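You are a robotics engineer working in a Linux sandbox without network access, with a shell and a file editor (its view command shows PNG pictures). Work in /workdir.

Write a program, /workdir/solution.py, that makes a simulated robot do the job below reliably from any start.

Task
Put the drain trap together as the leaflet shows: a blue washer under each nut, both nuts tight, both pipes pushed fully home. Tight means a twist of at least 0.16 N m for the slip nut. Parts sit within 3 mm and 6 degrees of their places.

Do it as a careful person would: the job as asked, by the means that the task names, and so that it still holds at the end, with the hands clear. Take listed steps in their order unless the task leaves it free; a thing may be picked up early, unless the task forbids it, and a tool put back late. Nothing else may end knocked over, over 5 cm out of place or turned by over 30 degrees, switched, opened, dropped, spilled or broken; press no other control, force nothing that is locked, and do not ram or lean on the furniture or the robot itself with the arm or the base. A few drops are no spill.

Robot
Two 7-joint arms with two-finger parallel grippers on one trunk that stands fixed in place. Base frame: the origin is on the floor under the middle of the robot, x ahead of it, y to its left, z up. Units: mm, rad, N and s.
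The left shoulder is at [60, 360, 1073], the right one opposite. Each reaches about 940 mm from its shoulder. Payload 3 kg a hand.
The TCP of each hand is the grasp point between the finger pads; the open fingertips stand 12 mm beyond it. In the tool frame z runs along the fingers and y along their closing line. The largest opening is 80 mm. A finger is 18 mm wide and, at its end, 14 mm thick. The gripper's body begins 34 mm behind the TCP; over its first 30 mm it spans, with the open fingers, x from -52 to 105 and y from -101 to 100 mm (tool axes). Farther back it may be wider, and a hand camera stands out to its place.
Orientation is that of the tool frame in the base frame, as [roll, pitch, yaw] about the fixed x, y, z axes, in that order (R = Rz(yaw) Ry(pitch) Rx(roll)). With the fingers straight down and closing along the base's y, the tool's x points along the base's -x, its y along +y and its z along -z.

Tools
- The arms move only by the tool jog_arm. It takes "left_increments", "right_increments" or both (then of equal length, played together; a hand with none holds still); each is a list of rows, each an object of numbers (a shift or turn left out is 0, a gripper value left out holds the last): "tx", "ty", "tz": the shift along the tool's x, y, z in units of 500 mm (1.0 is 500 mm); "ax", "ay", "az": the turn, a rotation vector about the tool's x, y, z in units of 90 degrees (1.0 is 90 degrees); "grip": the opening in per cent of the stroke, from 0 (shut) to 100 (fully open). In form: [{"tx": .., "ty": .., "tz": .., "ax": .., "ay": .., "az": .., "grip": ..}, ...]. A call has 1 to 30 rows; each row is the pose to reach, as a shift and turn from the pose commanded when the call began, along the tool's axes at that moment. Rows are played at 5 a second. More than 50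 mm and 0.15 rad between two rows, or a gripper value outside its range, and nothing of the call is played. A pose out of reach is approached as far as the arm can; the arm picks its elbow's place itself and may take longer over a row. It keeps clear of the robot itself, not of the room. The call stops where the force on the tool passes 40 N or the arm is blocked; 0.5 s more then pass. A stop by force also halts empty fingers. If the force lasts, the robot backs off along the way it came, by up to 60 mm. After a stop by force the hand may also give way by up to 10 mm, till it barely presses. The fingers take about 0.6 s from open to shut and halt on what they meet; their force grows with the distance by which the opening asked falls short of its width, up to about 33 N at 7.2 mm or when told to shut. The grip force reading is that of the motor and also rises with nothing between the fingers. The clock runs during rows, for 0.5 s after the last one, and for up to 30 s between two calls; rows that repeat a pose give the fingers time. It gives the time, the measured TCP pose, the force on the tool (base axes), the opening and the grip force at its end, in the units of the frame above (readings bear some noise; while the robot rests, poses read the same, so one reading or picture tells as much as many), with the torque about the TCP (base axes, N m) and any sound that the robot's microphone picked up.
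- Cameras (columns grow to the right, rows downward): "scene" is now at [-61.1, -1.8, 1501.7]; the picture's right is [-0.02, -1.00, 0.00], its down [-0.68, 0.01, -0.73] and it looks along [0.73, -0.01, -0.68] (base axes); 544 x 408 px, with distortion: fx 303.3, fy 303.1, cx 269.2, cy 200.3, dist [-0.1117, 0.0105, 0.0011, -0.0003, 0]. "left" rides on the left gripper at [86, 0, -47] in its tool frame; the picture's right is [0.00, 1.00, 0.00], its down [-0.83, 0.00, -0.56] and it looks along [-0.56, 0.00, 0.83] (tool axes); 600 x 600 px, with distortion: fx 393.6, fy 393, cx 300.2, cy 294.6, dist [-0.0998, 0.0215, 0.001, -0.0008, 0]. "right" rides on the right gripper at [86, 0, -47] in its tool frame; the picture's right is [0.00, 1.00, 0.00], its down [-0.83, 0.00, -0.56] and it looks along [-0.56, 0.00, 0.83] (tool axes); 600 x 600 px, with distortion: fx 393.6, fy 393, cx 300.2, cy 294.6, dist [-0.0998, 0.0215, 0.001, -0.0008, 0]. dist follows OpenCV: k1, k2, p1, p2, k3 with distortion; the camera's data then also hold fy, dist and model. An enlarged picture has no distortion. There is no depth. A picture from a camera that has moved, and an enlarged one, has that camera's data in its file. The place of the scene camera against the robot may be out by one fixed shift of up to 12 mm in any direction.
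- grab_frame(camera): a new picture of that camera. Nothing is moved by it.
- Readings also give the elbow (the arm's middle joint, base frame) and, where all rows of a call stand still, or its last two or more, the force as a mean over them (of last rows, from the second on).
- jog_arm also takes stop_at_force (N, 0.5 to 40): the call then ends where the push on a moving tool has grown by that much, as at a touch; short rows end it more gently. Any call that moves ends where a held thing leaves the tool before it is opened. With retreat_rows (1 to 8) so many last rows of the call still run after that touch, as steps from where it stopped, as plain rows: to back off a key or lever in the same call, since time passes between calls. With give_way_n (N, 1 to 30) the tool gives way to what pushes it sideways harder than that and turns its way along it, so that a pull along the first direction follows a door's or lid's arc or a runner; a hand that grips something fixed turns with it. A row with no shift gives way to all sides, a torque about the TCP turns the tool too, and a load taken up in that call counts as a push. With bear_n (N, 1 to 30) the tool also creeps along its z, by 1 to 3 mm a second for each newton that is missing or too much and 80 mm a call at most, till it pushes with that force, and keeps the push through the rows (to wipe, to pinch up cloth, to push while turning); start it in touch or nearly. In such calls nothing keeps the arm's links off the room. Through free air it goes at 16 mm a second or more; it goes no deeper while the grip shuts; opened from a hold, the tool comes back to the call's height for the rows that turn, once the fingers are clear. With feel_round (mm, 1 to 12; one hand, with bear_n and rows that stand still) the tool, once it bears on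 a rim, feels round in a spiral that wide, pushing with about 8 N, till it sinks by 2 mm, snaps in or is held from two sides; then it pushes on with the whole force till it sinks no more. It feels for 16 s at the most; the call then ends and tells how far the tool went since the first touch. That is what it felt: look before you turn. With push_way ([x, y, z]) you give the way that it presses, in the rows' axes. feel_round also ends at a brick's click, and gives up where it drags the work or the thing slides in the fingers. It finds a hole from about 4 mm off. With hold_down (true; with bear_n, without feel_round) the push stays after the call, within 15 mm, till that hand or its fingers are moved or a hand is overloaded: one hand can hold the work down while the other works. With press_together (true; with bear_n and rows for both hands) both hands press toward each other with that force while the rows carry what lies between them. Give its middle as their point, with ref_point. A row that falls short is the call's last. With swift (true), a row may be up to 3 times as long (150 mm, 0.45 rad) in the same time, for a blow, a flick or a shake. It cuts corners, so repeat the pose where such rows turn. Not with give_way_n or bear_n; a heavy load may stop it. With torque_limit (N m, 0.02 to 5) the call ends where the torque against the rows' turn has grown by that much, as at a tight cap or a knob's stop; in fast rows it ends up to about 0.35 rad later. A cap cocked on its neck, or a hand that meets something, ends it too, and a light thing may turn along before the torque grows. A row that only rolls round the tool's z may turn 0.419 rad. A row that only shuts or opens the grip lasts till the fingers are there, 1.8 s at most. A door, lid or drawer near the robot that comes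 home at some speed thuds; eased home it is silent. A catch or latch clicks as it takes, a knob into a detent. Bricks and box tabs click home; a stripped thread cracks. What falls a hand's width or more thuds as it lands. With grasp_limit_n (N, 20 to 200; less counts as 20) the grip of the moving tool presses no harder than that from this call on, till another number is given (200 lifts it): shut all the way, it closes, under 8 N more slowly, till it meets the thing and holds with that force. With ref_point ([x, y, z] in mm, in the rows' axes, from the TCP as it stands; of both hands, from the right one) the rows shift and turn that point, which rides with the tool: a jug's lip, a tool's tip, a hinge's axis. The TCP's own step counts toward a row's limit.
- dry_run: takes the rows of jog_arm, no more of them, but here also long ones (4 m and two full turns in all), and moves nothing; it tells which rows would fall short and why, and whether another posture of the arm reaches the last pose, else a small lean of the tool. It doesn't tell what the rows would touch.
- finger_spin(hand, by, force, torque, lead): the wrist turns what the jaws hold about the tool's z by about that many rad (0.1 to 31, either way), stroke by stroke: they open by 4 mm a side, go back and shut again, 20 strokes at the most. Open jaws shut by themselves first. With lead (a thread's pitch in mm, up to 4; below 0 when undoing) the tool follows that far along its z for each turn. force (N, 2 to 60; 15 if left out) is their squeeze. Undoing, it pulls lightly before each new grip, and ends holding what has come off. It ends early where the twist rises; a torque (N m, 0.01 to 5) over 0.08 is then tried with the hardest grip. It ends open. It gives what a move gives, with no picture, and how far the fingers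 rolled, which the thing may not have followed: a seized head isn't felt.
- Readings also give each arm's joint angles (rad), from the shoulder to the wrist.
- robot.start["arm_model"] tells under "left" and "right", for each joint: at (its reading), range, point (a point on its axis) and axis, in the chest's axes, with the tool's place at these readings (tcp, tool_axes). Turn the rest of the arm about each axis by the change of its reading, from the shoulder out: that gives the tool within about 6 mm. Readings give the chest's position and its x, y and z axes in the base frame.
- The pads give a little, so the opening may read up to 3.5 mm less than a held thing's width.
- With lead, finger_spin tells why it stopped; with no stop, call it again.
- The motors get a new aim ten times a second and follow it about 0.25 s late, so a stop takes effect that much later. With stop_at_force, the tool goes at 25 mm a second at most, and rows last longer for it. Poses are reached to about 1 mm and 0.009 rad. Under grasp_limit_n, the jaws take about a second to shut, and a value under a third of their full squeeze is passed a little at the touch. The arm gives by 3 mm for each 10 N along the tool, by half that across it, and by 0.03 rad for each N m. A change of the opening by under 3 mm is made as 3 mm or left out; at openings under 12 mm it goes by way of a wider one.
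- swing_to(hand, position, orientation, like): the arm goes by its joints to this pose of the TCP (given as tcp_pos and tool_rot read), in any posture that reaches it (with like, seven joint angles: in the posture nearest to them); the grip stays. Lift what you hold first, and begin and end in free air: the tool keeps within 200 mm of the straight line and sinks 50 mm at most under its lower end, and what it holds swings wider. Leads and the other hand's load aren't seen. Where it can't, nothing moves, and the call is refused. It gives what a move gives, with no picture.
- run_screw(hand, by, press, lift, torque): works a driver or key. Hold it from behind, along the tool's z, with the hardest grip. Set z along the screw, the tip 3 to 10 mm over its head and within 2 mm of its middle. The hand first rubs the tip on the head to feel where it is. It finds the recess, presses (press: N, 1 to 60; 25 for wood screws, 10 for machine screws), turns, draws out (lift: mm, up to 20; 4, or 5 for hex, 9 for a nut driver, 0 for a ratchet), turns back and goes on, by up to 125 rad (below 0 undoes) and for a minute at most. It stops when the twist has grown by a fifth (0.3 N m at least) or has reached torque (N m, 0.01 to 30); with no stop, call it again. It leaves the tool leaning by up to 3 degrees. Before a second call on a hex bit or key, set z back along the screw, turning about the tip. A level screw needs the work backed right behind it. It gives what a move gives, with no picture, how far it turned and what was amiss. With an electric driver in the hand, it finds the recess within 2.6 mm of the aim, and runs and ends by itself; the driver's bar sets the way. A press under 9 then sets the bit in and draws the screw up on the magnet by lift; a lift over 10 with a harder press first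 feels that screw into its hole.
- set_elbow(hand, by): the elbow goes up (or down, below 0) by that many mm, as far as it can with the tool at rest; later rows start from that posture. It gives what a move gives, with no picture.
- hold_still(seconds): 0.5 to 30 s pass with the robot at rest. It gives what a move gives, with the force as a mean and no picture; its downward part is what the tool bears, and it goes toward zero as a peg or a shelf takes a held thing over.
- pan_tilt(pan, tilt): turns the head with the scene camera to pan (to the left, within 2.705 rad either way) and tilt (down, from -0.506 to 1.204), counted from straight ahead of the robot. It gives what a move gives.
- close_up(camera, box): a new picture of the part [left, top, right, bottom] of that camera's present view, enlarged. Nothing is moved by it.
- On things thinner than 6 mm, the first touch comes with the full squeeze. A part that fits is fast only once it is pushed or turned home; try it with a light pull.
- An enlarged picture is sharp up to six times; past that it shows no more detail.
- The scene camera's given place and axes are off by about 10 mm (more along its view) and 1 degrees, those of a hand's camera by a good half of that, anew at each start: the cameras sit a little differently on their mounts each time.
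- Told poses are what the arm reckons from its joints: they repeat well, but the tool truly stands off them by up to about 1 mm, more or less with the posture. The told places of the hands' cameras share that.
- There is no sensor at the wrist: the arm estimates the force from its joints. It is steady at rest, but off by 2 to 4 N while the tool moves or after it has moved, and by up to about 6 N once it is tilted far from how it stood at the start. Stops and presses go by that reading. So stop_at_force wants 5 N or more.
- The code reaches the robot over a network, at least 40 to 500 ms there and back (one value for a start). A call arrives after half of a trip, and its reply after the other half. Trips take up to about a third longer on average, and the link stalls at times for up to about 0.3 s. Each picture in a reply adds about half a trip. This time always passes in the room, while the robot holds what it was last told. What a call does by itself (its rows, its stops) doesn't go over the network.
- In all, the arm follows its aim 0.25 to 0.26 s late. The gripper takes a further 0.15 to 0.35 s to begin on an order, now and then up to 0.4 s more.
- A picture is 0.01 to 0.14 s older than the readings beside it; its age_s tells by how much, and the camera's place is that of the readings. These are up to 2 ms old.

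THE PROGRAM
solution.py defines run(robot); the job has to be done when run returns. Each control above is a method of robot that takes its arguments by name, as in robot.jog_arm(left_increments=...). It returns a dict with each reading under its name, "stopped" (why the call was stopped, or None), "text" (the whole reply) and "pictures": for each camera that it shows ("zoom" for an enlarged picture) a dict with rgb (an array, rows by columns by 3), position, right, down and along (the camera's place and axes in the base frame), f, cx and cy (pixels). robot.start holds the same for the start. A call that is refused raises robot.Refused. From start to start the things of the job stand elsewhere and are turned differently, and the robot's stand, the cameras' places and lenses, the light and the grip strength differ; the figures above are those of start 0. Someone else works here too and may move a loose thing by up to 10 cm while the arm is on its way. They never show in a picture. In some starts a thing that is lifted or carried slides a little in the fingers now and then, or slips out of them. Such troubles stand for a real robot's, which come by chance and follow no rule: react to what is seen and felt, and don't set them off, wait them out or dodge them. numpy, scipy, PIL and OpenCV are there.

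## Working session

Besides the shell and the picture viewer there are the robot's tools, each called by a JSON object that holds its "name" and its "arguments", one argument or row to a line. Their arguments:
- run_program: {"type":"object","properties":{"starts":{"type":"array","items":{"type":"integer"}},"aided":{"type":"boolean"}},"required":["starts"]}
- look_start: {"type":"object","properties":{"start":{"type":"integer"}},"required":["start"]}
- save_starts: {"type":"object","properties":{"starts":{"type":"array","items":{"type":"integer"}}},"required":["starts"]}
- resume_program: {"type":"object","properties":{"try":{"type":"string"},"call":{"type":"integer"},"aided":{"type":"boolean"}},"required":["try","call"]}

Start 0 reads:
time: 0.0
left_tcp_pos: [607.8, 304.1, 1092.2]
left_tool_rot: [-3.141, 0.0, 3.141]
left_wrist_force: [0.0, 0.0, 0.0]
left_wrist_torque: [0.0, 0.0, 0.0]
left_opening: 79.9
left_gripper_force: 0.0
left_joint angles: [0.044, -0.005, 0.058, 2.021, 0.0, 1.127, 0.101]
left_elbow: [139.8, 352.0, 1389.1]
right_tcp_pos: [489.5, -158.0, 1089.4]
right_tool_rot: [3.141, 0.002, 3.141]
right_wrist_force: [0.0, 0.0, 0.0]
right_wrist_torque: [0.0, 0.0, 0.0]
right_opening: 79.9
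right_gripper_force: 0.1
right_joint angles: [0.302, -0.234, 0.129, 2.279, 0.033, 1.093, 0.414]
right_elbow: [63.0, -348.0, 1399.1]
chest position: [-0.0, -0.0, 1072.9]
chest axes: [[1.0, 0.0, 0.0], [0.0, 1.0, 0.0], [0.0, 0.0, 1.0]]
head pan, tilt: [-0.017, 0.749]
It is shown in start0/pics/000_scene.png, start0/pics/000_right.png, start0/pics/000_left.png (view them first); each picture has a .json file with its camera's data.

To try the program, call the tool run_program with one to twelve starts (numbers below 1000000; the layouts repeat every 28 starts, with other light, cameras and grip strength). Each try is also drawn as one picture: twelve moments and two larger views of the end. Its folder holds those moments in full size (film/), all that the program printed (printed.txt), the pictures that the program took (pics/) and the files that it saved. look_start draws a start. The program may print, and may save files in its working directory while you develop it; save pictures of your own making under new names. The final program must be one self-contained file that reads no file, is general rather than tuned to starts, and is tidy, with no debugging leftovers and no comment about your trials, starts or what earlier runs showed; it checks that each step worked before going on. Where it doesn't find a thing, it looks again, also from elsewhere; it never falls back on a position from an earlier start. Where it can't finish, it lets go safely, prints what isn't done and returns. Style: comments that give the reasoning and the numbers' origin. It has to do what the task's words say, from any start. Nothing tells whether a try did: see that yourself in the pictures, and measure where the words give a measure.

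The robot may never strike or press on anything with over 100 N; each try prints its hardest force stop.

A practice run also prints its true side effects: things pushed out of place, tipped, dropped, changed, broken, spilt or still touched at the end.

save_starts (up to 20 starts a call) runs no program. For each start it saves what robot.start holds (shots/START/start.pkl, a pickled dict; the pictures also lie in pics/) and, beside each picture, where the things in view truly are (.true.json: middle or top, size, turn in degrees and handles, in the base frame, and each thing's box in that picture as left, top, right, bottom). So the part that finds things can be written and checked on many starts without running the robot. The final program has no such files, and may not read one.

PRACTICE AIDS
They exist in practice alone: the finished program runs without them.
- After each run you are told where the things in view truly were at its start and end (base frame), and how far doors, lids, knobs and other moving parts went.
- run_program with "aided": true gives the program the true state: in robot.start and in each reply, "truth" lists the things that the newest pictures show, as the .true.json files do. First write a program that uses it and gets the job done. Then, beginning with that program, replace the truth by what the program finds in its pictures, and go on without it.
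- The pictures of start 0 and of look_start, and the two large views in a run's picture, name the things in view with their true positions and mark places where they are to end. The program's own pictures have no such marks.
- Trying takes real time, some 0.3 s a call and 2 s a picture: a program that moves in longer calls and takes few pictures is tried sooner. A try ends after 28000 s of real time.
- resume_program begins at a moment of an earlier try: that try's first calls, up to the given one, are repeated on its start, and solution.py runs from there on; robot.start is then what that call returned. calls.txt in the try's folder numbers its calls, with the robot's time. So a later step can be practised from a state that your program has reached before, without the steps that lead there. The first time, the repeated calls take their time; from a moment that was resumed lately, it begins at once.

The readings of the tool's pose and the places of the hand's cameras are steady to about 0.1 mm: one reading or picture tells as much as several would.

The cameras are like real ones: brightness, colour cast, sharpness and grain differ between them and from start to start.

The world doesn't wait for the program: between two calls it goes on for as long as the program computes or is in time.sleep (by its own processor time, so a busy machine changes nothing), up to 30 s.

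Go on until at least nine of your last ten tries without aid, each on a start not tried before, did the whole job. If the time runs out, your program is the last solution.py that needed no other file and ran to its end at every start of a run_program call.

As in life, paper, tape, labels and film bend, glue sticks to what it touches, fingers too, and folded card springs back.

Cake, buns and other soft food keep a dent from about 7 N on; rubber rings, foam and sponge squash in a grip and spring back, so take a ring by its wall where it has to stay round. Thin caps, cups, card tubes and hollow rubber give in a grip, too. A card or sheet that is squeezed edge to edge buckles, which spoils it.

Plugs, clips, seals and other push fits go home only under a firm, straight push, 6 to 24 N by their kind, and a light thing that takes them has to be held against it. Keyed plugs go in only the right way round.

```bash
cd /workdir; ls -laR . | head -50; cat start0/pics/*.json; nproc; free -g; python3 -V
```

```text
.:
total 16
drwxr-xr-x  4 agent agent 4096 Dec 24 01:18 .
drwxr-xr-x 22 root  root  4096 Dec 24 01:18 ..
drwxr-xr-x  2 agent agent 4096 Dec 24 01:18 pics
drwxr-xr-x  3 agent agent 4096 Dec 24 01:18 start0

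./pics:
total 8
drwxr-xr-x 2 agent agent 4096 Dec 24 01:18 .
drwxr-xr-x 4 agent agent 4096 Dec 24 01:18 ..

./start0:
total 12
drwxr-xr-x 3 agent agent 4096 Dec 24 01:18 .
drwxr-xr-x 4 agent agent 4096 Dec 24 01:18 ..
drwxr-xr-x 2 agent agent 4096 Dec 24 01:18 pics

./start0/pics:
total 1200
drwxr-xr-x 2 agent agent   4096 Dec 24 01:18 .
drwxr-xr-x 3 agent agent   4096 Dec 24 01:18 ..
-rw-r--r-- 1 agent agent    273 Jan  1  1970 000_left.json
-rw-r--r-- 1 agent agent 476574 Jan  1  1970 000_left.png
-rw-r--r-- 1 agent agent    273 Jan  1  1970 000_right.json
-rw-r--r-- 1 agent agent 447271 Jan  1  1970 000_right.png
-rw-r--r-- 1 agent agent    274 Jan  1  1970 000_scene.json
-rw-r--r-- 1 agent agent 276595 Jan  1  1970 000_scene.png
{"position": [522.5, 303.7, 1139.6], "right": [-0.0007, 1.0, -0.0012], "down": [0.8275, 0.0012, 0.5614], "along": [0.5614, -0.0006, -0.8276], "f": 393.6, "cx": 300.2, "cy": 294.6, "fy": 393.0, "dist": [-0.0998, 0.0215, 0.001, -0.0008, 0], "model": "radial", "age_s": 0.019}{"position": [404.1, -158.1, 1136.8], "right": [0.0001, 1.0, -0.0008], "down": [0.8269, 0.0003, 0.5625], "along": [0.5625, -0.0006, -0.8269], "f": 393.6, "cx": 300.2, "cy": 294.6, "fy": 393.0, "dist": [-0.0998, 0.0215, 0.001, -0.0008, 0], "model": "radial", "age_s": 0.018}{"position": [-61.1, -1.8, 1501.7], "right": [-0.0179, -0.9998, 0.0], "down": [-0.6802, 0.0122, -0.733], "along": [0.7329, -0.0131, -0.6803], "f": 303.3, "cx": 269.2, "cy": 200.3, "fy": 303.1, "dist": [-0.1117, 0.0105, 0.0011, -0.0003, 0], "model": "radial", "age_s": 0.037}2
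               total        used        free      shared  buff/cache   available
Mem:               3           0           3           0           0           3
Swap:              0           0           0
Python 3.13.15
```

View /workdir/start0/pics/000_scene.png

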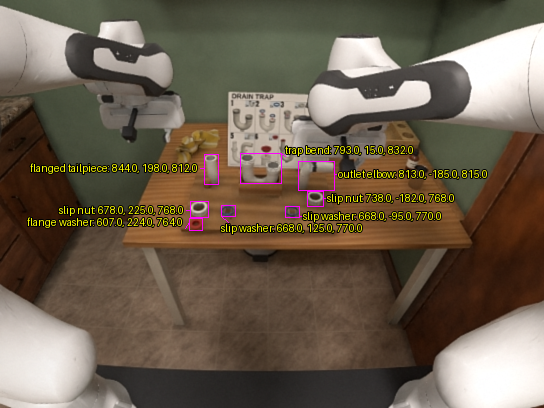

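View /workdir/start0/pics/000_right.png

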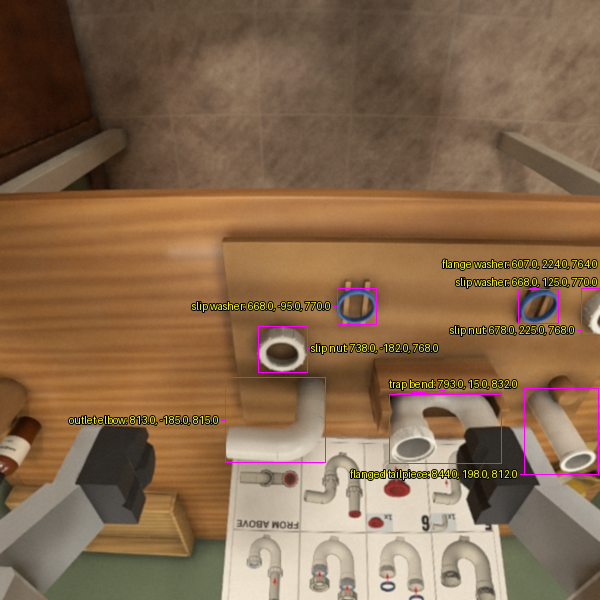

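View /workdir/start0/pics/000_left.png

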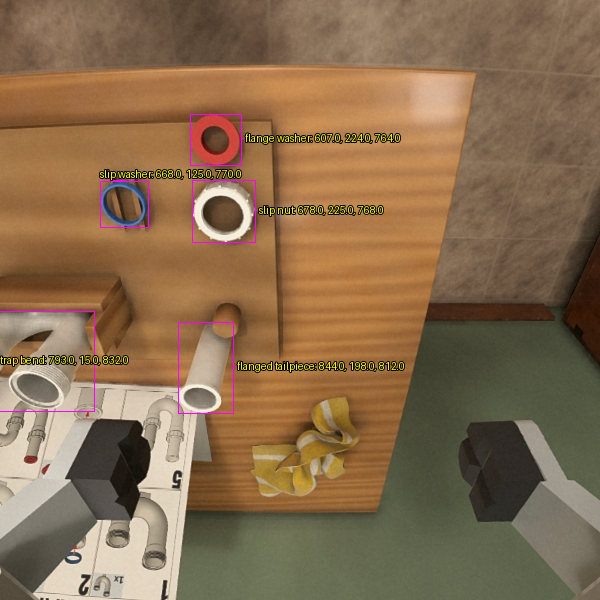

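{"name": "save_starts", "arguments": {
  "starts": [0,1,2,3,4,5,6,7,8,9,10,11,12,13]
}}

```text
shots/0: start.pkl, pics/000_scene.true.json, pics/000_right.true.json, pics/000_left.true.json
shots/1: start.pkl, pics/000_scene.true.json, pics/000_right.true.json, pics/000_left.true.json
shots/2: start.pkl, pics/000_scene.true.json, pics/000_right.true.json, pics/000_left.true.json
shots/3: start.pkl, pics/000_scene.true.json, pics/000_right.true.json, pics/000_left.true.json
shots/4: start.pkl, pics/000_scene.true.json, pics/000_right.true.json, pics/000_left.true.json
shots/5: start.pkl, pics/000_scene.true.json, pics/000_right.true.json, pics/000_left.true.json
shots/6: start.pkl, pics/000_scene.true.json, pics/000_right.true.json, pics/000_left.true.json
shots/7: start.pkl, pics/000_scene.true.json, pics/000_right.true.json, pics/000_left.true.json
shots/8: start.pkl, pics/000_scene.true.json, pics/000_right.true.json, pics/000_left.true.json
shots/9: start.pkl, pics/000_scene.true.json, pics/000_right.true.json, pics/000_left.true.json
shots/10: start.pkl, pics/000_scene.true.json, pics/000_right.true.json, pics/000_left.true.json
shots/11: start.pkl, pics/000_scene.true.json, pics/000_right.true.json, pics/000_left.true.json
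shots/12: start.pkl, pics/000_scene.true.json, pics/000_right.true.json, pics/000_left.true.json
shots/13: start.pkl, pics/000_scene.true.json, pics/000_right.true.json, pics/000_left.true.json
```

{"name": "look_start", "arguments": {
  "start": 1
}}

```text
time: 0.0
left_tcp_pos: [473.2, 261.7, 1135.9]
left_tool_rot: [3.141, 0.0, 3.142]
left_wrist_force: [0.0, 0.0, 0.0]
left_wrist_torque: [0.0, 0.0, 0.0]
left_opening: 80.0
left_gripper_force: 0.1
left_joint angles: [0.084, -0.421, 0.131, 2.332, 0.058, 1.227, 0.185]
left_elbow: [4.9, 353.9, 1394.9]
right_tcp_pos: [518.2, -159.1, 1054.4]
right_tool_rot: [3.141, 0.0, -3.141]
right_wrist_force: [0.0, 0.0, 0.0]
right_wrist_torque: [0.0, 0.0, 0.0]
right_opening: 80.0
right_gripper_force: 0.0
right_joint angles: [0.316, -0.122, 0.094, 2.255, 0.014, 1.009, 0.403]
right_elbow: [98.0, -339.0, 1397.1]
chest position: [-0.0, -0.0, 1072.9]
chest axes: [[1.0, 0.0, 0.0], [0.0, 1.0, 0.0], [0.0, 0.0, 1.0]]
head pan, tilt: [0.04, 0.702]
pictures: runs/002_start1/pics/000_scene.png, runs/002_start1/pics/000_right.png, runs/002_start1/pics/000_left.png
```

```bash
cd /workdir; cat shots/0/pics/000_scene.true.json; echo; cat shots/1/pics/000_scene.true.json; python3 -c "
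import pickle
d=pickle.load(open('shots/0/start.pkl','rb'))
for k,v in d.items():
    if k!='pictures': print(k,repr(v))
    else:
        for c,p in v.items(): print(c,{a:(b if a!='rgb' else b.shape) for a,b in p.items()})
"
```

```text
{"time_s": 0.0, "things": [{"name": "slip washer", "centre": [668.0, 125.0, 770.0], "size": [46.0, 46.0, 8.0], "yaw": -90.0, "tilt": 0, "foot_top_z": [766.0, 774.0], "box": [221, 205, 235, 216]}, {"name": "slip washer", "centre": [668.0, -95.0, 770.0], "size": [46.0, 46.0, 8.0], "yaw": -90.0, "tilt": 0, "foot_top_z": [766.0, 774.0], "box": [285, 206, 299, 217]}, {"name": "flanged tailpiece", "centre": [844.0, 198.0, 812.0], "size": [44.0, 44.0, 108.0], "yaw": -80.0, "tilt": 0, "foot_top_z": [758.0, 866.0], "box": [204, 154, 218, 184]}, {"name": "outlet elbow", "centre": [813.0, -185.0, 815.0], "size": [114.0, 38.0, 116.0], "yaw": -90.0, "tilt": 3, "foot_top_z": [753.0, 876.0], "box": [298, 161, 334, 190]}, {"name": "flange washer", "centre": [607.0, 224.0, 764.0], "size": [44.0, 44.0, 13.0], "yaw": 95.0, "tilt": 0, "foot_top_z": [758.0, 771.0], "box": [189, 218, 202, 230]}, {"name": "slip nut", "centre": [678.0, 225.0, 768.0], "size": [60.0, 60.0, 20.0], "yaw": -90.0, "tilt": 0, "foot_top_z": [758.0, 777.0], "box": [190, 201, 208, 217]}, {"name": "slip nut", "centre": [738.0, -182.0, 768.0], "size": [60.0, 60.0, 20.0], "yaw": -122.0, "tilt": 0, "foot_top_z": [758.0, 777.0], "box": [307, 191, 323, 206]}, {"name": "trap bend", "centre": [793.0, 15.0, 832.0], "size": [141.0, 51.0, 148.0], "yaw": -90.0, "tilt": 0, "foot_top_z": [758.0, 906.0], "box": [240, 153, 281, 183]}]}
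{"time_s": 0.0, "things": [{"name": "slip washer", "centre": [668.0, 175.0, 770.0], "size": [46.0, 46.0, 8.0], "yaw": -90.0, "tilt": 0, "foot_top_z": [766.0, 774.0], "box": [221, 223, 235, 234]}, {"name": "slip washer", "centre": [668.0, -45.0, 770.0], "size": [46.0, 46.0, 8.0], "yaw": -90.0, "tilt": 0, "foot_top_z": [766.0, 774.0], "box": [284, 225, 297, 236]}, {"name": "flanged tailpiece", "centre": [743.0, 225.0, 812.0], "size": [44.0, 44.0, 108.0], "yaw": 0.0, "tilt": 0, "foot_top_z": [758.0, 866.0], "box": [208, 189, 223, 219]}, {"name": "outlet elbow", "centre": [813.0, -135.0, 815.0], "size": [114.0, 38.0, 116.0], "yaw": -90.0, "tilt": 3, "foot_top_z": [753.0, 876.0], "box": [297, 183, 332, 209]}, {"name": "flange washer", "centre": [888.0, 44.0, 764.0], "size": [44.0, 44.0, 13.0], "yaw": 177.0, "tilt": 0, "foot_top_z": [758.0, 771.0]}, {"name": "slip nut", "centre": [694.0, 107.0, 768.0], "size": [60.0, 60.0, 20.0], "yaw": 93.0, "tilt": 0, "foot_top_z": [758.0, 777.0], "box": [239, 217, 256, 232]}, {"name": "slip nut", "centre": [715.0, -160.0, 768.0], "size": [60.0, 60.0, 20.0], "yaw": 34.0, "tilt": 0, "foot_top_z": [758.0, 777.0], "box": [313, 215, 330, 230]}, {"name": "trap bend", "centre": [793.0, 65.0, 832.0], "size": [141.0, 51.0, 148.0], "yaw": -90.0, "tilt": 0, "foot_top_z": [758.0, 906.0], "box": [241, 173, 280, 201]}, {"name": "trap board", "centre": [743.0, 65.0, 789.0], "size": [520.0, 300.0, 98.0], "yaw": -90.0, "tilt": 0, "foot_top_z": [740.0, 838.0], "box": [181, 188, 336, 253]}]}stopped None
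text 'time: 0.0\nleft_tcp_pos: [607.8, 304.1, 1092.2]\nleft_tool_rot: [-3.141, 0.0, 3.141]\nleft_wrist_force: [0.0, 0.0, 0.0]\nleft_wrist_torque: [0.0, 0.0, 0.0]\nleft_opening: 79.9\nleft_gripper_force: 0.0\nleft_joint angles: [0.044, -0.005, 0.058, 2.021, 0.0, 1.127, 0.101]\nleft_elbow: [139.8, 352.0, 1389.1]\nright_tcp_pos: [489.5, -158.0, 1089.4]\nright_tool_rot: [3.141, 0.002, 3.141]\nright_wrist_force: [0.0, 0.0, 0.0]\nright_wrist_torque: [0.0, 0.0, 0.0]\nright_opening: 79.9\nright_gripper_force: 0.1\nright_joint angles: [0.302, -0.234, 0.129, 2.279, 0.033, 1.093, 0.414]\nright_elbow: [63.0, -348.0, 1399.1]\nchest position: [-0.0, -0.0, 1072.9]\nchest axes: [[1.0, 0.0, 0.0], [0.0, 1.0, 0.0], [0.0, 0.0, 1.0]]\nhead pan, tilt: [-0.017, 0.749]'
time 0.0
left_tcp_pos [607.8, 304.1, 1092.2]
left_tool_rot [-3.141, 0.0, 3.141]
left_wrist_force [0.0, 0.0, 0.0]
left_wrist_torque [0.0, 0.0, 0.0]
left_opening 79.9
left_gripper_force 0.0
left_joint angles [0.044, -0.005, 0.058, 2.021, 0.0, 1.127, 0.101]
left_elbow [139.8, 352.0, 1389.1]
right_tcp_pos [489.5, -158.0, 1089.4]
right_tool_rot [3.141, 0.002, 3.141]
right_wrist_force [0.0, 0.0, 0.0]
right_wrist_torque [0.0, 0.0, 0.0]
right_opening 79.9
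right_gripper_force 0.1
right_joint angles [0.302, -0.234, 0.129, 2.279, 0.033, 1.093, 0.414]
right_elbow [63.0, -348.0, 1399.1]
chest position [-0.0, -0.0, 1072.9]
chest axes [[1.0, 0.0, 0.0], [0.0, 1.0, 0.0], [0.0, 0.0, 1.0]]
head pan, tilt [-0.017, 0.749]
scene {'position': array([ -61.1,   -1.8, 1501.7]), 'right': array([-0.0179, -0.9998,  0.    ]), 'down': array([-0.6802,  0.0122, -0.733 ]), 'along': array([ 0.7329, -0.0131, -0.6803]), 'f': 303.3, 'cx': 269.2, 'cy': 200.3, 'fy': 303.1, 'dist': array([-0.1117,  0.0105,  0.0011, -0.0003,  0.    ]), 'model': 'radial', 'age_s': 0.037, 'rgb': (408, 544, 3)}
right {'position': array([ 404.1, -158.1, 1136.8]), 'right': array([ 1.e-04,  1.e+00, -8.e-04]), 'down': array([8.269e-01, 3.000e-04, 5.625e-01]), 'along': array([ 5.625e-01, -6.000e-04, -8.269e-01]), 'f': 393.6, 'cx': 300.2, 'cy': 294.6, 'fy': 393.0, 'dist': array([-0.0998,  0.0215,  0.001 , -0.0008,  0.    ]), 'model': 'radial', 'age_s': 0.018, 'rgb': (600, 600, 3)}
left {'position': array([ 522.5,  303.7, 1139.6]), 'right': array([-7.0e-04,  1.0e+00, -1.2e-03]), 'down': array([0.8275, 0.0012, 0.5614]), 'along': array([ 5.614e-01, -6.000e-04, -8.276e-01]), 'f': 393.6, 'cx': 300.2, 'cy': 294.6, 'fy': 393.0, 'dist': array([-0.0998,  0.0215,  0.001 , -0.0008,  0.    ]), 'model': 'radial', 'age_s': 0.019, 'rgb': (600, 600, 3)}
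arm_model {'left': {'at': [0.04416, -0.00576, 0.0576, 2.02057, 0.00017, 1.12696, 0.10193], 'range': [[-2.86234, 2.86234], [-1.72788, 1.72788], [-2.86234, 2.86234], [0.10472, 3.03687], [-2.86234, 2.86234], [-0.57596, 3.12414], [-3.64774, 2.07694]], 'point': [[60.0, 360.0, 0.0], [60.0, 360.0, 0.0], [58.2, 360.1, 316.0], [140.2, 351.7, 316.5], [520.5, 312.9, 226.1], [520.5, 312.9, 226.1], [608.0, 304.0, 119.1]], 'axis': [[0.0, 0.0, -1.0], [0.0441, 0.999, 0.0], [0.0058, -0.0003, -1.0], [0.1015, 0.9948, 0.0003], [-0.8984, 0.0915, 0.4294], [0.1015, 0.9948, 0.0002], [0.0, -0.0002, 1.0]], 'slides': [False, False, False, False, False, False, False], 'tcp': [608.0, 304.1, 19.1], 'tool_axes': [[-1.0, -0.0003, 0.0], [-0.0003, 1.0, 0.0002], [0.0, 0.0002, -1.0]]}, 'right': {'at': [0.30212, -0.23422, 0.13003, 2.2801, 0.03368, 1.09275, 0.41347], 'range': [[-2.86234, 2.86234], [-1.72788, 1.72788], [-2.86234, 2.86234], [0.10472, 3.03687], [-2.86234, 2.86234], [-0.57596, 3.12414], [-3.64774, 2.07694]], 'point': [[60.0, -360.0, 0.0], [60.0, -360.0, 0.0], [-10.0, -381.8, 307.4], [62.8, -347.9, 326.4], [408.8, -193.3, 223.4], [408.8, -193.3, 223.4], [489.5, -157.9, 116.5]], 'axis': [[0.0, 0.0, 1.0], [-0.2975, 0.9547, 0.0], [-0.2216, -0.0691, 0.9727], [-0.4154, 0.9092, -0.0301], [0.8138, 0.3566, -0.4589], [-0.4014, 0.9159, -0.0002], [0.0012, 0.0003, -1.0]], 'slides': [False, False, False, False, False, False, False], 'tcp': [489.6, -157.9, 16.5], 'tool_axes': [[-1.0, 0.0004, -0.0012], [0.0004, 1.0, 0.0003], [0.0012, 0.0003, -1.0]]}}
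```

{"name": "save_starts", "arguments": {
  "starts": [14,15,16,17,18,19,20,21,22,23,24,25,26,27]
}}

```text
shots/14: start.pkl, pics/000_scene.true.json, pics/000_right.true.json, pics/000_left.true.json
shots/15: start.pkl, pics/000_scene.true.json, pics/000_right.true.json, pics/000_left.true.json
shots/16: start.pkl, pics/000_scene.true.json, pics/000_right.true.json, pics/000_left.true.json
shots/17: start.pkl, pics/000_scene.true.json, pics/000_right.true.json, pics/000_left.true.json
shots/18: start.pkl, pics/000_scene.true.json, pics/000_right.true.json, pics/000_left.true.json
shots/19: start.pkl, pics/000_scene.true.json, pics/000_right.true.json, pics/000_left.true.json
shots/20: start.pkl, pics/000_scene.true.json, pics/000_right.true.json, pics/000_left.true.json
shots/21: start.pkl, pics/000_scene.true.json, pics/000_right.true.json, pics/000_left.true.json
shots/22: start.pkl, pics/000_scene.true.json, pics/000_right.true.json, pics/000_left.true.json
shots/23: start.pkl, pics/000_scene.true.json, pics/000_right.true.json, pics/000_left.true.json
shots/24: start.pkl, pics/000_scene.true.json, pics/000_right.true.json, pics/000_left.true.json
shots/25: start.pkl, pics/000_scene.true.json, pics/000_right.true.json, pics/000_left.true.json
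shots/26: start.pkl, pics/000_scene.true.json, pics/000_right.true.json, pics/000_left.true.json
shots/27: start.pkl, pics/000_scene.true.json, pics/000_right.true.json, pics/000_left.true.json
```

View /workdir/runs/002_start1/pics/000_scene.png

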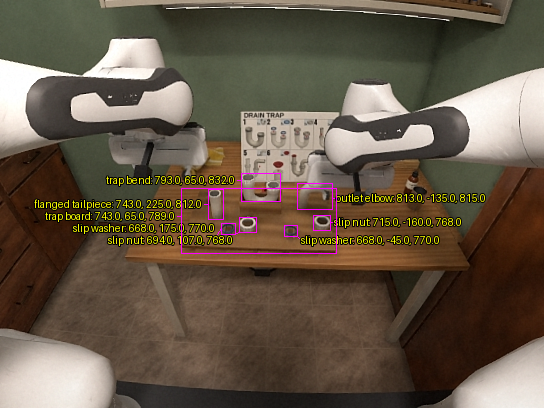

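```bash
cd /workdir; cat > tab.py <<'E'
import json,pickle
for s in range(28):
    T={}
    for c in ['scene','left','right']:
        for t in json.load(open(f'shots/{s}/pics/000_{c}.true.json'))['things']:
            T[(t['name'],tuple(t['centre']))]=t
    d=pickle.load(open(f'shots/{s}/start.pkl','rb'))
    print('---',s,d['left_tcp_pos'],d['right_tcp_pos'],d['chest position'],d['head pan, tilt'])
    for k in sorted(T):
        t=T[k]; print('   ',t['name'],t['centre'],t['size'],t['yaw'],t['tilt'],t['foot_top_z'], {a:b for a,b in t.items() if a not in('name','centre','size','yaw','tilt','foot_top_z','box')})
E
python3 tab.py > tab.txt; head -90 tab.txt; grep -E "trap bend|---" tab.txt | paste - - | cut -c1-200
python3 - <<'E'
from PIL import Image
import pickle
W=Image.new('RGB',(4*480,4*300))
for s in range(16):
    d=pickle.load(open(f'/workdir/shots/{s}/start.pkl','rb'))
    im=Image.fromarray(d['pictures']['scene']['rgb']).crop((120,80,440,280)).resize((480,300),Image.LANCZOS)
    W.paste(im,(s%4*480,s//4*300))
W.save('/workdir/pics/all.png')
E
```

```text
--- 0 [607.8, 304.1, 1092.2] [489.5, -158.0, 1089.4] [-0.0, -0.0, 1072.9] [-0.017, 0.749]
    flange washer [607.0, 224.0, 764.0] [44.0, 44.0, 13.0] 95.0 0 [758.0, 771.0] {}
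    flanged tailpiece [844.0, 198.0, 812.0] [44.0, 44.0, 108.0] -80.0 0 [758.0, 866.0] {}
    outlet elbow [813.0, -185.0, 815.0] [114.0, 38.0, 116.0] -90.0 3 [753.0, 876.0] {}
    slip nut [678.0, 225.0, 768.0] [60.0, 60.0, 20.0] -90.0 0 [758.0, 777.0] {}
    slip nut [738.0, -182.0, 768.0] [60.0, 60.0, 20.0] -122.0 0 [758.0, 777.0] {}
    slip washer [668.0, -95.0, 770.0] [46.0, 46.0, 8.0] -90.0 0 [766.0, 774.0] {}
    slip washer [668.0, 125.0, 770.0] [46.0, 46.0, 8.0] -90.0 0 [766.0, 774.0] {}
    trap bend [793.0, 15.0, 832.0] [141.0, 51.0, 148.0] -90.0 0 [758.0, 906.0] {}
--- 1 [473.2, 261.7, 1135.9] [518.2, -159.1, 1054.4] [-0.0, -0.0, 1072.9] [0.04, 0.702]
    flange washer [888.0, 44.0, 764.0] [44.0, 44.0, 13.0] 177.0 0 [758.0, 771.0] {}
    flanged tailpiece [743.0, 225.0, 812.0] [44.0, 44.0, 108.0] 0.0 0 [758.0, 866.0] {}
    outlet elbow [813.0, -135.0, 815.0] [114.0, 38.0, 116.0] -90.0 3 [753.0, 876.0] {}
    slip nut [694.0, 107.0, 768.0] [60.0, 60.0, 20.0] 93.0 0 [758.0, 777.0] {}
    slip nut [715.0, -160.0, 768.0] [60.0, 60.0, 20.0] 34.0 0 [758.0, 777.0] {}
    slip washer [668.0, -45.0, 770.0] [46.0, 46.0, 8.0] -90.0 0 [766.0, 774.0] {}
    slip washer [668.0, 175.0, 770.0] [46.0, 46.0, 8.0] -90.0 0 [766.0, 774.0] {}
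    trap bend [793.0, 65.0, 832.0] [141.0, 51.0, 148.0] -90.0 0 [758.0, 906.0] {}
    trap board [743.0, 65.0, 789.0] [520.0, 300.0, 98.0] -90.0 0 [740.0, 838.0] {}
--- 2 [611.1, 311.4, 1080.4] [536.9, -193.8, 1096.5] [-0.0, 0.1, 1073.0] [0.122, 0.576]
    flange washer [879.0, 72.0, 764.0] [44.0, 44.0, 13.0] 30.0 0 [758.0, 771.0] {}
    flanged tailpiece [839.0, 209.0, 812.0] [44.0, 44.0, 108.0] 70.0 0 [758.0, 866.0] {}
    outlet elbow [813.0, -135.0, 815.0] [114.0, 38.0, 116.0] -90.0 3 [753.0, 876.0] {}
    slip nut [624.0, 244.0, 768.0] [60.0, 60.0, 20.0] 82.0 0 [758.0, 777.0] {}
    slip nut [737.0, -113.0, 768.0] [60.0, 60.0, 20.0] -88.0 0 [758.0, 777.0] {}
    slip washer [668.0, -45.0, 770.0] [46.0, 46.0, 8.0] -90.0 0 [766.0, 774.0] {}
    slip washer [668.0, 175.0, 770.0] [46.0, 46.0, 8.0] -90.0 0 [766.0, 774.0] {}
    trap bend [793.0, 65.0, 832.0] [141.0, 51.0, 148.0] -90.0 0 [758.0, 906.0] {}
    trap board [743.0, 65.0, 789.0] [520.0, 300.0, 98.0] -90.0 0 [740.0, 838.0] {}
--- 3 [500.8, 304.4, 1063.5] [612.2, -157.1, 1073.6] [-0.1, 0.2, 1073.1] [-0.01, 0.742]
    flange washer [600.0, 47.0, 764.0] [44.0, 44.0, 13.0] -31.0 0 [758.0, 771.0] {}
    flanged tailpiece [829.0, 264.0, 812.0] [44.0, 44.0, 108.0] -7.0 0 [758.0, 866.0] {}
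    outlet elbow [813.0, -185.0, 815.0] [114.0, 38.0, 116.0] -90.0 3 [753.0, 876.0] {}
    slip nut [678.0, 225.0, 768.0] [60.0, 60.0, 20.0] -90.0 0 [758.0, 777.0] {}
    slip nut [701.0, -187.0, 768.0] [60.0, 60.0, 20.0] -77.0 0 [758.0, 777.0] {}
    slip washer [668.0, -95.0, 770.0] [46.0, 46.0, 8.0] -90.0 0 [766.0, 774.0] {}
    slip washer [668.0, 125.0, 770.0] [46.0, 46.0, 8.0] -90.0 0 [766.0, 774.0] {}
    trap bend [793.0, 15.0, 832.0] [141.0, 51.0, 148.0] -90.0 0 [758.0, 906.0] {}
    trap board [743.0, 15.0, 789.0] [520.0, 300.0, 98.0] -90.0 0 [740.0, 838.0] {}
--- 4 [518.5, 422.8, 1091.5] [482.9, -48.2, 1152.8] [-0.0, -0.2, 1073.0] [0.152, 0.731]
    flange washer [602.0, 62.0, 764.0] [44.0, 44.0, 13.0] 162.0 0 [758.0, 771.0] {}
    flanged tailpiece [779.0, 346.0, 812.0] [44.0, 44.0, 108.0] 169.0 0 [758.0, 866.0] {}
    outlet elbow [813.0, -85.0, 815.0] [114.0, 38.0, 116.0] -90.0 3 [753.0, 876.0] {}
    slip nut [631.0, 297.0, 768.0] [60.0, 60.0, 20.0] 105.0 0 [758.0, 777.0] {}
    slip nut [735.0, -14.0, 768.0] [60.0, 60.0, 20.0] -89.0 0 [758.0, 777.0] {}
    slip washer [668.0, 5.0, 770.0] [46.0, 46.0, 8.0] -90.0 0 [766.0, 774.0] {}
    slip washer [668.0, 225.0, 770.0] [46.0, 46.0, 8.0] -90.0 0 [766.0, 774.0] {}
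--- 5 [580.7, 292.3, 1084.0] [643.1, -226.6, 1105.0] [-0.1, 0.2, 1073.0] [0.03, 0.747]
    flange washer [684.0, 74.0, 764.0] [44.0, 44.0, 13.0] -147.0 0 [758.0, 771.0] {}
    flanged tailpiece [748.0, 211.0, 812.0] [44.0, 44.0, 108.0] 96.0 0 [758.0, 866.0] {}
    outlet elbow [813.0, -135.0, 815.0] [114.0, 38.0, 116.0] -90.0 3 [753.0, 876.0] {}
    slip nut [583.0, 166.0, 764.0] [60.0, 60.0, 20.0] 111.0 31 [735.0, 792.0] {}
    slip nut [701.0, -142.0, 768.0] [60.0, 60.0, 20.0] -81.0 0 [758.0, 777.0] {}
    slip washer [668.0, -45.0, 770.0] [46.0, 46.0, 8.0] -90.0 0 [766.0, 774.0] {}
    slip washer [668.0, 175.0, 770.0] [46.0, 46.0, 8.0] -90.0 0 [766.0, 774.0] {}
    trap bend [793.0, 65.0, 832.0] [141.0, 51.0, 148.0] -90.0 0 [758.0, 906.0] {}
    trap board [743.0, 65.0, 789.0] [520.0, 300.0, 98.0] -90.0 0 [740.0, 838.0] {}
--- 6 [495.6, 159.4, 1125.2] [478.2, -293.9, 1112.1] [-0.0, -0.1, 1072.9] [-0.028, 0.752]
    flange washer [885.0, -260.0, 764.0] [44.0, 44.0, 13.0] -25.0 0 [758.0, 771.0] {}
    flanged tailpiece [767.0, 212.0, 794.0] [44.0, 44.0, 108.0] 89.0 0 [740.0, 848.0] {}
    outlet elbow [813.0, -285.0, 815.0] [114.0, 38.0, 116.0] -90.0 3 [753.0, 876.0] {}
    slip nut [582.0, -108.0, 763.0] [60.0, 60.0, 20.0] -107.0 29 [736.0, 790.0] {}
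    slip nut [742.0, -299.0, 768.0] [60.0, 60.0, 20.0] -23.0 0 [758.0, 777.0] {}
    slip washer [668.0, -195.0, 770.0] [46.0, 46.0, 8.0] -90.0 0 [766.0, 774.0] {}
    slip washer [668.0, 25.0, 770.0] [46.0, 46.0, 8.0] -90.0 0 [766.0, 774.0] {}
--- 7 [552.7, 326.3, 1156.9] [408.3, -49.9, 1082.1] [-0.0, -0.2, 1073.0] [0.016, 0.761]
    flange washer [580.0, 140.0, 755.0] [44.0, 44.0, 13.0] 79.0 44 [731.0, 778.0] {}
    flanged tailpiece [852.0, 272.0, 812.0] [44.0, 44.0, 108.0] 83.0 0 [758.0, 866.0] {}
    outlet elbow [813.0, -135.0, 815.0] [114.0, 38.0, 116.0] -90.0 3 [753.0, 876.0] {}
    slip nut [678.0, 275.0, 768.0] [60.0, 60.0, 20.0] -90.0 0 [758.0, 777.0] {}
    slip nut [689.0, 29.0, 768.0] [60.0, 60.0, 20.0] 169.0 0 [758.0, 777.0] {}
    slip washer [668.0, -45.0, 770.0] [46.0, 46.0, 8.0] -90.0 0 [766.0, 774.0] {}
    slip washer [668.0, 175.0, 770.0] [46.0, 46.0, 8.0] -90.0 0 [766.0, 774.0] {}
--- 8 [608.2, 328.8, 1077.9] [581.2, -137.7, 1144.0] [-0.1, -0.1, 1073.1] [0.068, 0.763]
    flange washer [654.0, 82.0, 764.0] [44.0, 44.0, 13.0] -123.0 0 [758.0, 771.0] {}
    flanged tailpiece [755.0, 314.0, 812.0] [44.0, 44.0, 108.0] 119.0 0 [758.0, 866.0] {}
    outlet elbow [813.0, -85.0, 815.0] [114.0, 38.0, 116.0] -90.0 3 [753.0, 876.0] {}
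    slip nut [582.0, 251.0, 763.0] [60.0, 60.0, 20.0] 68.0 29 [735.0, 791.0] {}
    slip nut [745.0, -87.0, 768.0] [60.0, 60.0, 20.0] 75.0 0 [758.0, 777.0] {}
    slip washer [668.0, 5.0, 770.0] [46.0, 46.0, 8.0] -90.0 0 [766.0, 774.0] {}
    slip washer [668.0, 225.0, 770.0] [46.0, 46.0, 8.0] -90.0 0 [766.0, 774.0] {}
    trap bend [793.0, 115.0, 832.0] [141.0, 51.0, 148.0] -90.0 0 [758.0, 906.0] {}
    trap board [743.0, 115.0, 789.0] [520.0, 300.0, 98.0] -90.0 0 [740.0, 838.0] {}
--- 9 [492.8, 147.9, 1133.1] [610.2, -236.4, 1058.1] [0.0, 0.2, 1073.0] [0.021, 0.791]
    flange washer [695.0, -11.0, 764.0] [44.0, 44.0, 13.0] -169.0 0 [758.0, 771.0] {}
    flanged tailpiece [736.0, 87.0, 812.0] [44.0, 44.0, 108.0] -176.0 0 [758.0, 866.0] {}
    outlet elbow [813.0, -235.0, 815.0] [114.0, 38.0, 116.0] -90.0 3 [753.0, 876.0] {}
    slip nut [600.0, 114.0, 768.0] [60.0, 60.0, 20.0] -178.0 0 [758.0, 777.0] {}
    slip nut [744.0, -197.0, 768.0] [60.0, 60.0, 20.0] 14.0 0 [758.0, 777.0] {}
    slip washer [668.0, -145.0, 770.0] [46.0, 46.0, 8.0] -90.0 0 [766.0, 774.0] {}
--- 0 [607.8, 304.1, 1092.2] [489.5, -158.0, 1089.4] [-0.0, -0.0, 1072.9] [-0.017, 0.749]	    trap bend [793.0, 15.0, 832.0] [141.0, 51.0, 148.0] -90.0 0 [758.0, 906.0] {}
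--- 1 [473.2, 261.7, 1135.9] [518.2, -159.1, 1054.4] [-0.0, -0.0, 1072.9] [0.04, 0.702]	    trap bend [793.0, 65.0, 832.0] [141.0, 51.0, 148.0] -90.0 0 [758.0, 906.0] {}
--- 2 [611.1, 311.4, 1080.4] [536.9, -193.8, 1096.5] [-0.0, 0.1, 1073.0] [0.122, 0.576]	    trap bend [793.0, 65.0, 832.0] [141.0, 51.0, 148.0] -90.0 0 [758.0, 906.0] {}
--- 3 [500.8, 304.4, 1063.5] [612.2, -157.1, 1073.6] [-0.1, 0.2, 1073.1] [-0.01, 0.742]	    trap bend [793.0, 15.0, 832.0] [141.0, 51.0, 148.0] -90.0 0 [758.0, 906.0] {}
--- 4 [518.5, 422.8, 1091.5] [482.9, -48.2, 1152.8] [-0.0, -0.2, 1073.0] [0.152, 0.731]	--- 5 [580.7, 292.3, 1084.0] [643.1, -226.6, 1105.0] [-0.1, 0.2, 1073.0] [0.03, 0.747]
    trap bend [793.0, 65.0, 832.0] [141.0, 51.0, 148.0] -90.0 0 [758.0, 906.0] {}	--- 6 [495.6, 159.4, 1125.2] [478.2, -293.9, 1112.1] [-0.0, -0.1, 1072.9] [-0.028, 0.752]
--- 7 [552.7, 326.3, 1156.9] [408.3, -49.9, 1082.1] [-0.0, -0.2, 1073.0] [0.016, 0.761]	--- 8 [608.2, 328.8, 1077.9] [581.2, -137.7, 1144.0] [-0.1, -0.1, 1073.1] [0.068, 0.763]
    trap bend [793.0, 115.0, 832.0] [141.0, 51.0, 148.0] -90.0 0 [758.0, 906.0] {}	--- 9 [492.8, 147.9, 1133.1] [610.2, -236.4, 1058.1] [0.0, 0.2, 1073.0] [0.021, 0.791]
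    trap bend [793.0, -35.0, 832.0] [141.0, 51.0, 148.0] -90.0 0 [758.0, 906.0] {}	--- 10 [615.1, 283.6, 1077.3] [588.8, -245.2, 1139.5] [0.1, 0.1, 1072.9] [0.005, 0.754]
    trap bend [793.0, 15.0, 832.0] [141.0, 51.0, 148.0] -90.0 0 [758.0, 906.0] {}	--- 11 [583.5, 242.3, 1117.5] [634.8, -285.6, 1152.9] [0.0, 0.1, 1073.1] [-0.058, 0.764]
    trap bend [793.0, 15.0, 832.0] [141.0, 51.0, 148.0] -90.0 0 [758.0, 906.0] {}	--- 12 [581.3, 324.9, 1110.2] [598.1, -277.6, 1083.4] [-0.1, 0.1, 1073.1] [0.257, 0.578]
    trap bend [793.0, -35.0, 832.0] [141.0, 51.0, 148.0] -90.0 0 [758.0, 906.0] {}	--- 13 [432.0, 303.1, 1069.2] [643.3, -201.9, 1108.9] [0.1, 0.1, 1073.1] [0.061, 0.735]
    trap bend [793.0, 65.0, 832.0] [141.0, 51.0, 148.0] -90.0 0 [758.0, 906.0] {}	--- 14 [466.0, 239.5, 1134.3] [560.6, -206.1, 1144.3] [-0.0, 0.1, 1072.7] [-0.031, 0.71]
--- 15 [601.2, 300.0, 1092.9] [605.9, -257.9, 1074.3] [-0.1, 0.0, 1073.0] [-0.012, 0.74]	    trap bend [793.0, 15.0, 832.0] [141.0, 51.0, 148.0] -90.0 0 [758.0, 906.0] {}
--- 16 [564.6, 221.9, 1069.9] [561.5, -197.6, 1107.9] [0.1, -0.0, 1073.0] [0.056, 0.597]	    trap bend [793.0, -85.0, 832.0] [141.0, 51.0, 148.0] -90.0 0 [758.0, 906.0] {}
--- 17 [584.2, 331.2, 1087.9] [633.6, -261.6, 1120.3] [0.2, -0.1, 1073.2] [-0.014, 0.752]	    trap bend [793.0, 15.0, 832.0] [141.0, 51.0, 148.0] -90.0 0 [758.0, 906.0] {}
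--- 18 [488.3, 280.0, 1128.9] [584.5, -129.7, 1088.0] [-0.2, 0.0, 1072.9] [0.068, 0.735]	    trap bend [793.0, 65.0, 832.0] [141.0, 51.0, 148.0] -90.0 0 [758.0, 906.0] {}
--- 19 [535.5, 424.3, 1126.6] [648.3, -147.9, 1095.2] [-0.1, 0.1, 1073.2] [0.159, 0.723]	    trap bend [793.0, 115.0, 832.0] [141.0, 51.0, 148.0] -90.0 0 [758.0, 906.0] {}
--- 20 [575.7, 200.9, 1085.9] [557.0, -212.0, 1062.6] [-0.1, 0.1, 1073.0] [-0.019, 0.733]	    trap bend [793.0, -85.0, 832.0] [141.0, 51.0, 148.0] -90.0 0 [758.0, 906.0] {}
--- 21 [616.6, 320.1, 1115.9] [647.2, -166.0, 1158.4] [-0.1, 0.1, 1073.0] [0.03, 0.735]	    trap bend [793.0, 15.0, 832.0] [141.0, 51.0, 148.0] -90.0 0 [758.0, 906.0] {}
--- 22 [550.8, 152.2, 1122.4] [624.8, -297.3, 1131.7] [0.0, -0.0, 1073.1] [-0.009, 0.759]	    trap bend [793.0, -85.0, 832.0] [141.0, 51.0, 148.0] -90.0 0 [758.0, 906.0] {}
--- 23 [453.8, 240.4, 1055.3] [648.0, -148.2, 1057.2] [0.1, 0.1, 1073.0] [0.009, 0.757]	    trap bend [793.0, 15.0, 832.0] [141.0, 51.0, 148.0] -90.0 0 [758.0, 906.0] {}
--- 24 [411.4, 340.4, 1054.3] [568.0, -127.2, 1143.8] [0.1, 0.1, 1073.0] [0.176, 0.724]	--- 25 [483.1, 246.3, 1068.9] [621.2, -191.9, 1153.9] [-0.1, -0.2, 1073.0] [0.052, 0.745]
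    trap bend [793.0, 15.0, 832.0] [141.0, 51.0, 148.0] -90.0 0 [758.0, 906.0] {}	--- 26 [483.9, 226.4, 1075.4] [525.8, -188.1, 1155.7] [-0.0, 0.1, 1073.0] [-0.068, 0.768]
    trap bend [793.0, 15.0, 832.0] [141.0, 51.0, 148.0] -90.0 0 [758.0, 906.0] {}	--- 27 [520.8, 312.2, 1102.7] [552.6, -115.5, 1056.1] [-0.0, 0.0, 1073.0] [0.082, 0.719]
    trap bend [793.0, 65.0, 832.0] [141.0, 51.0, 148.0] -90.0 0 [758.0, 906.0] {}	
```

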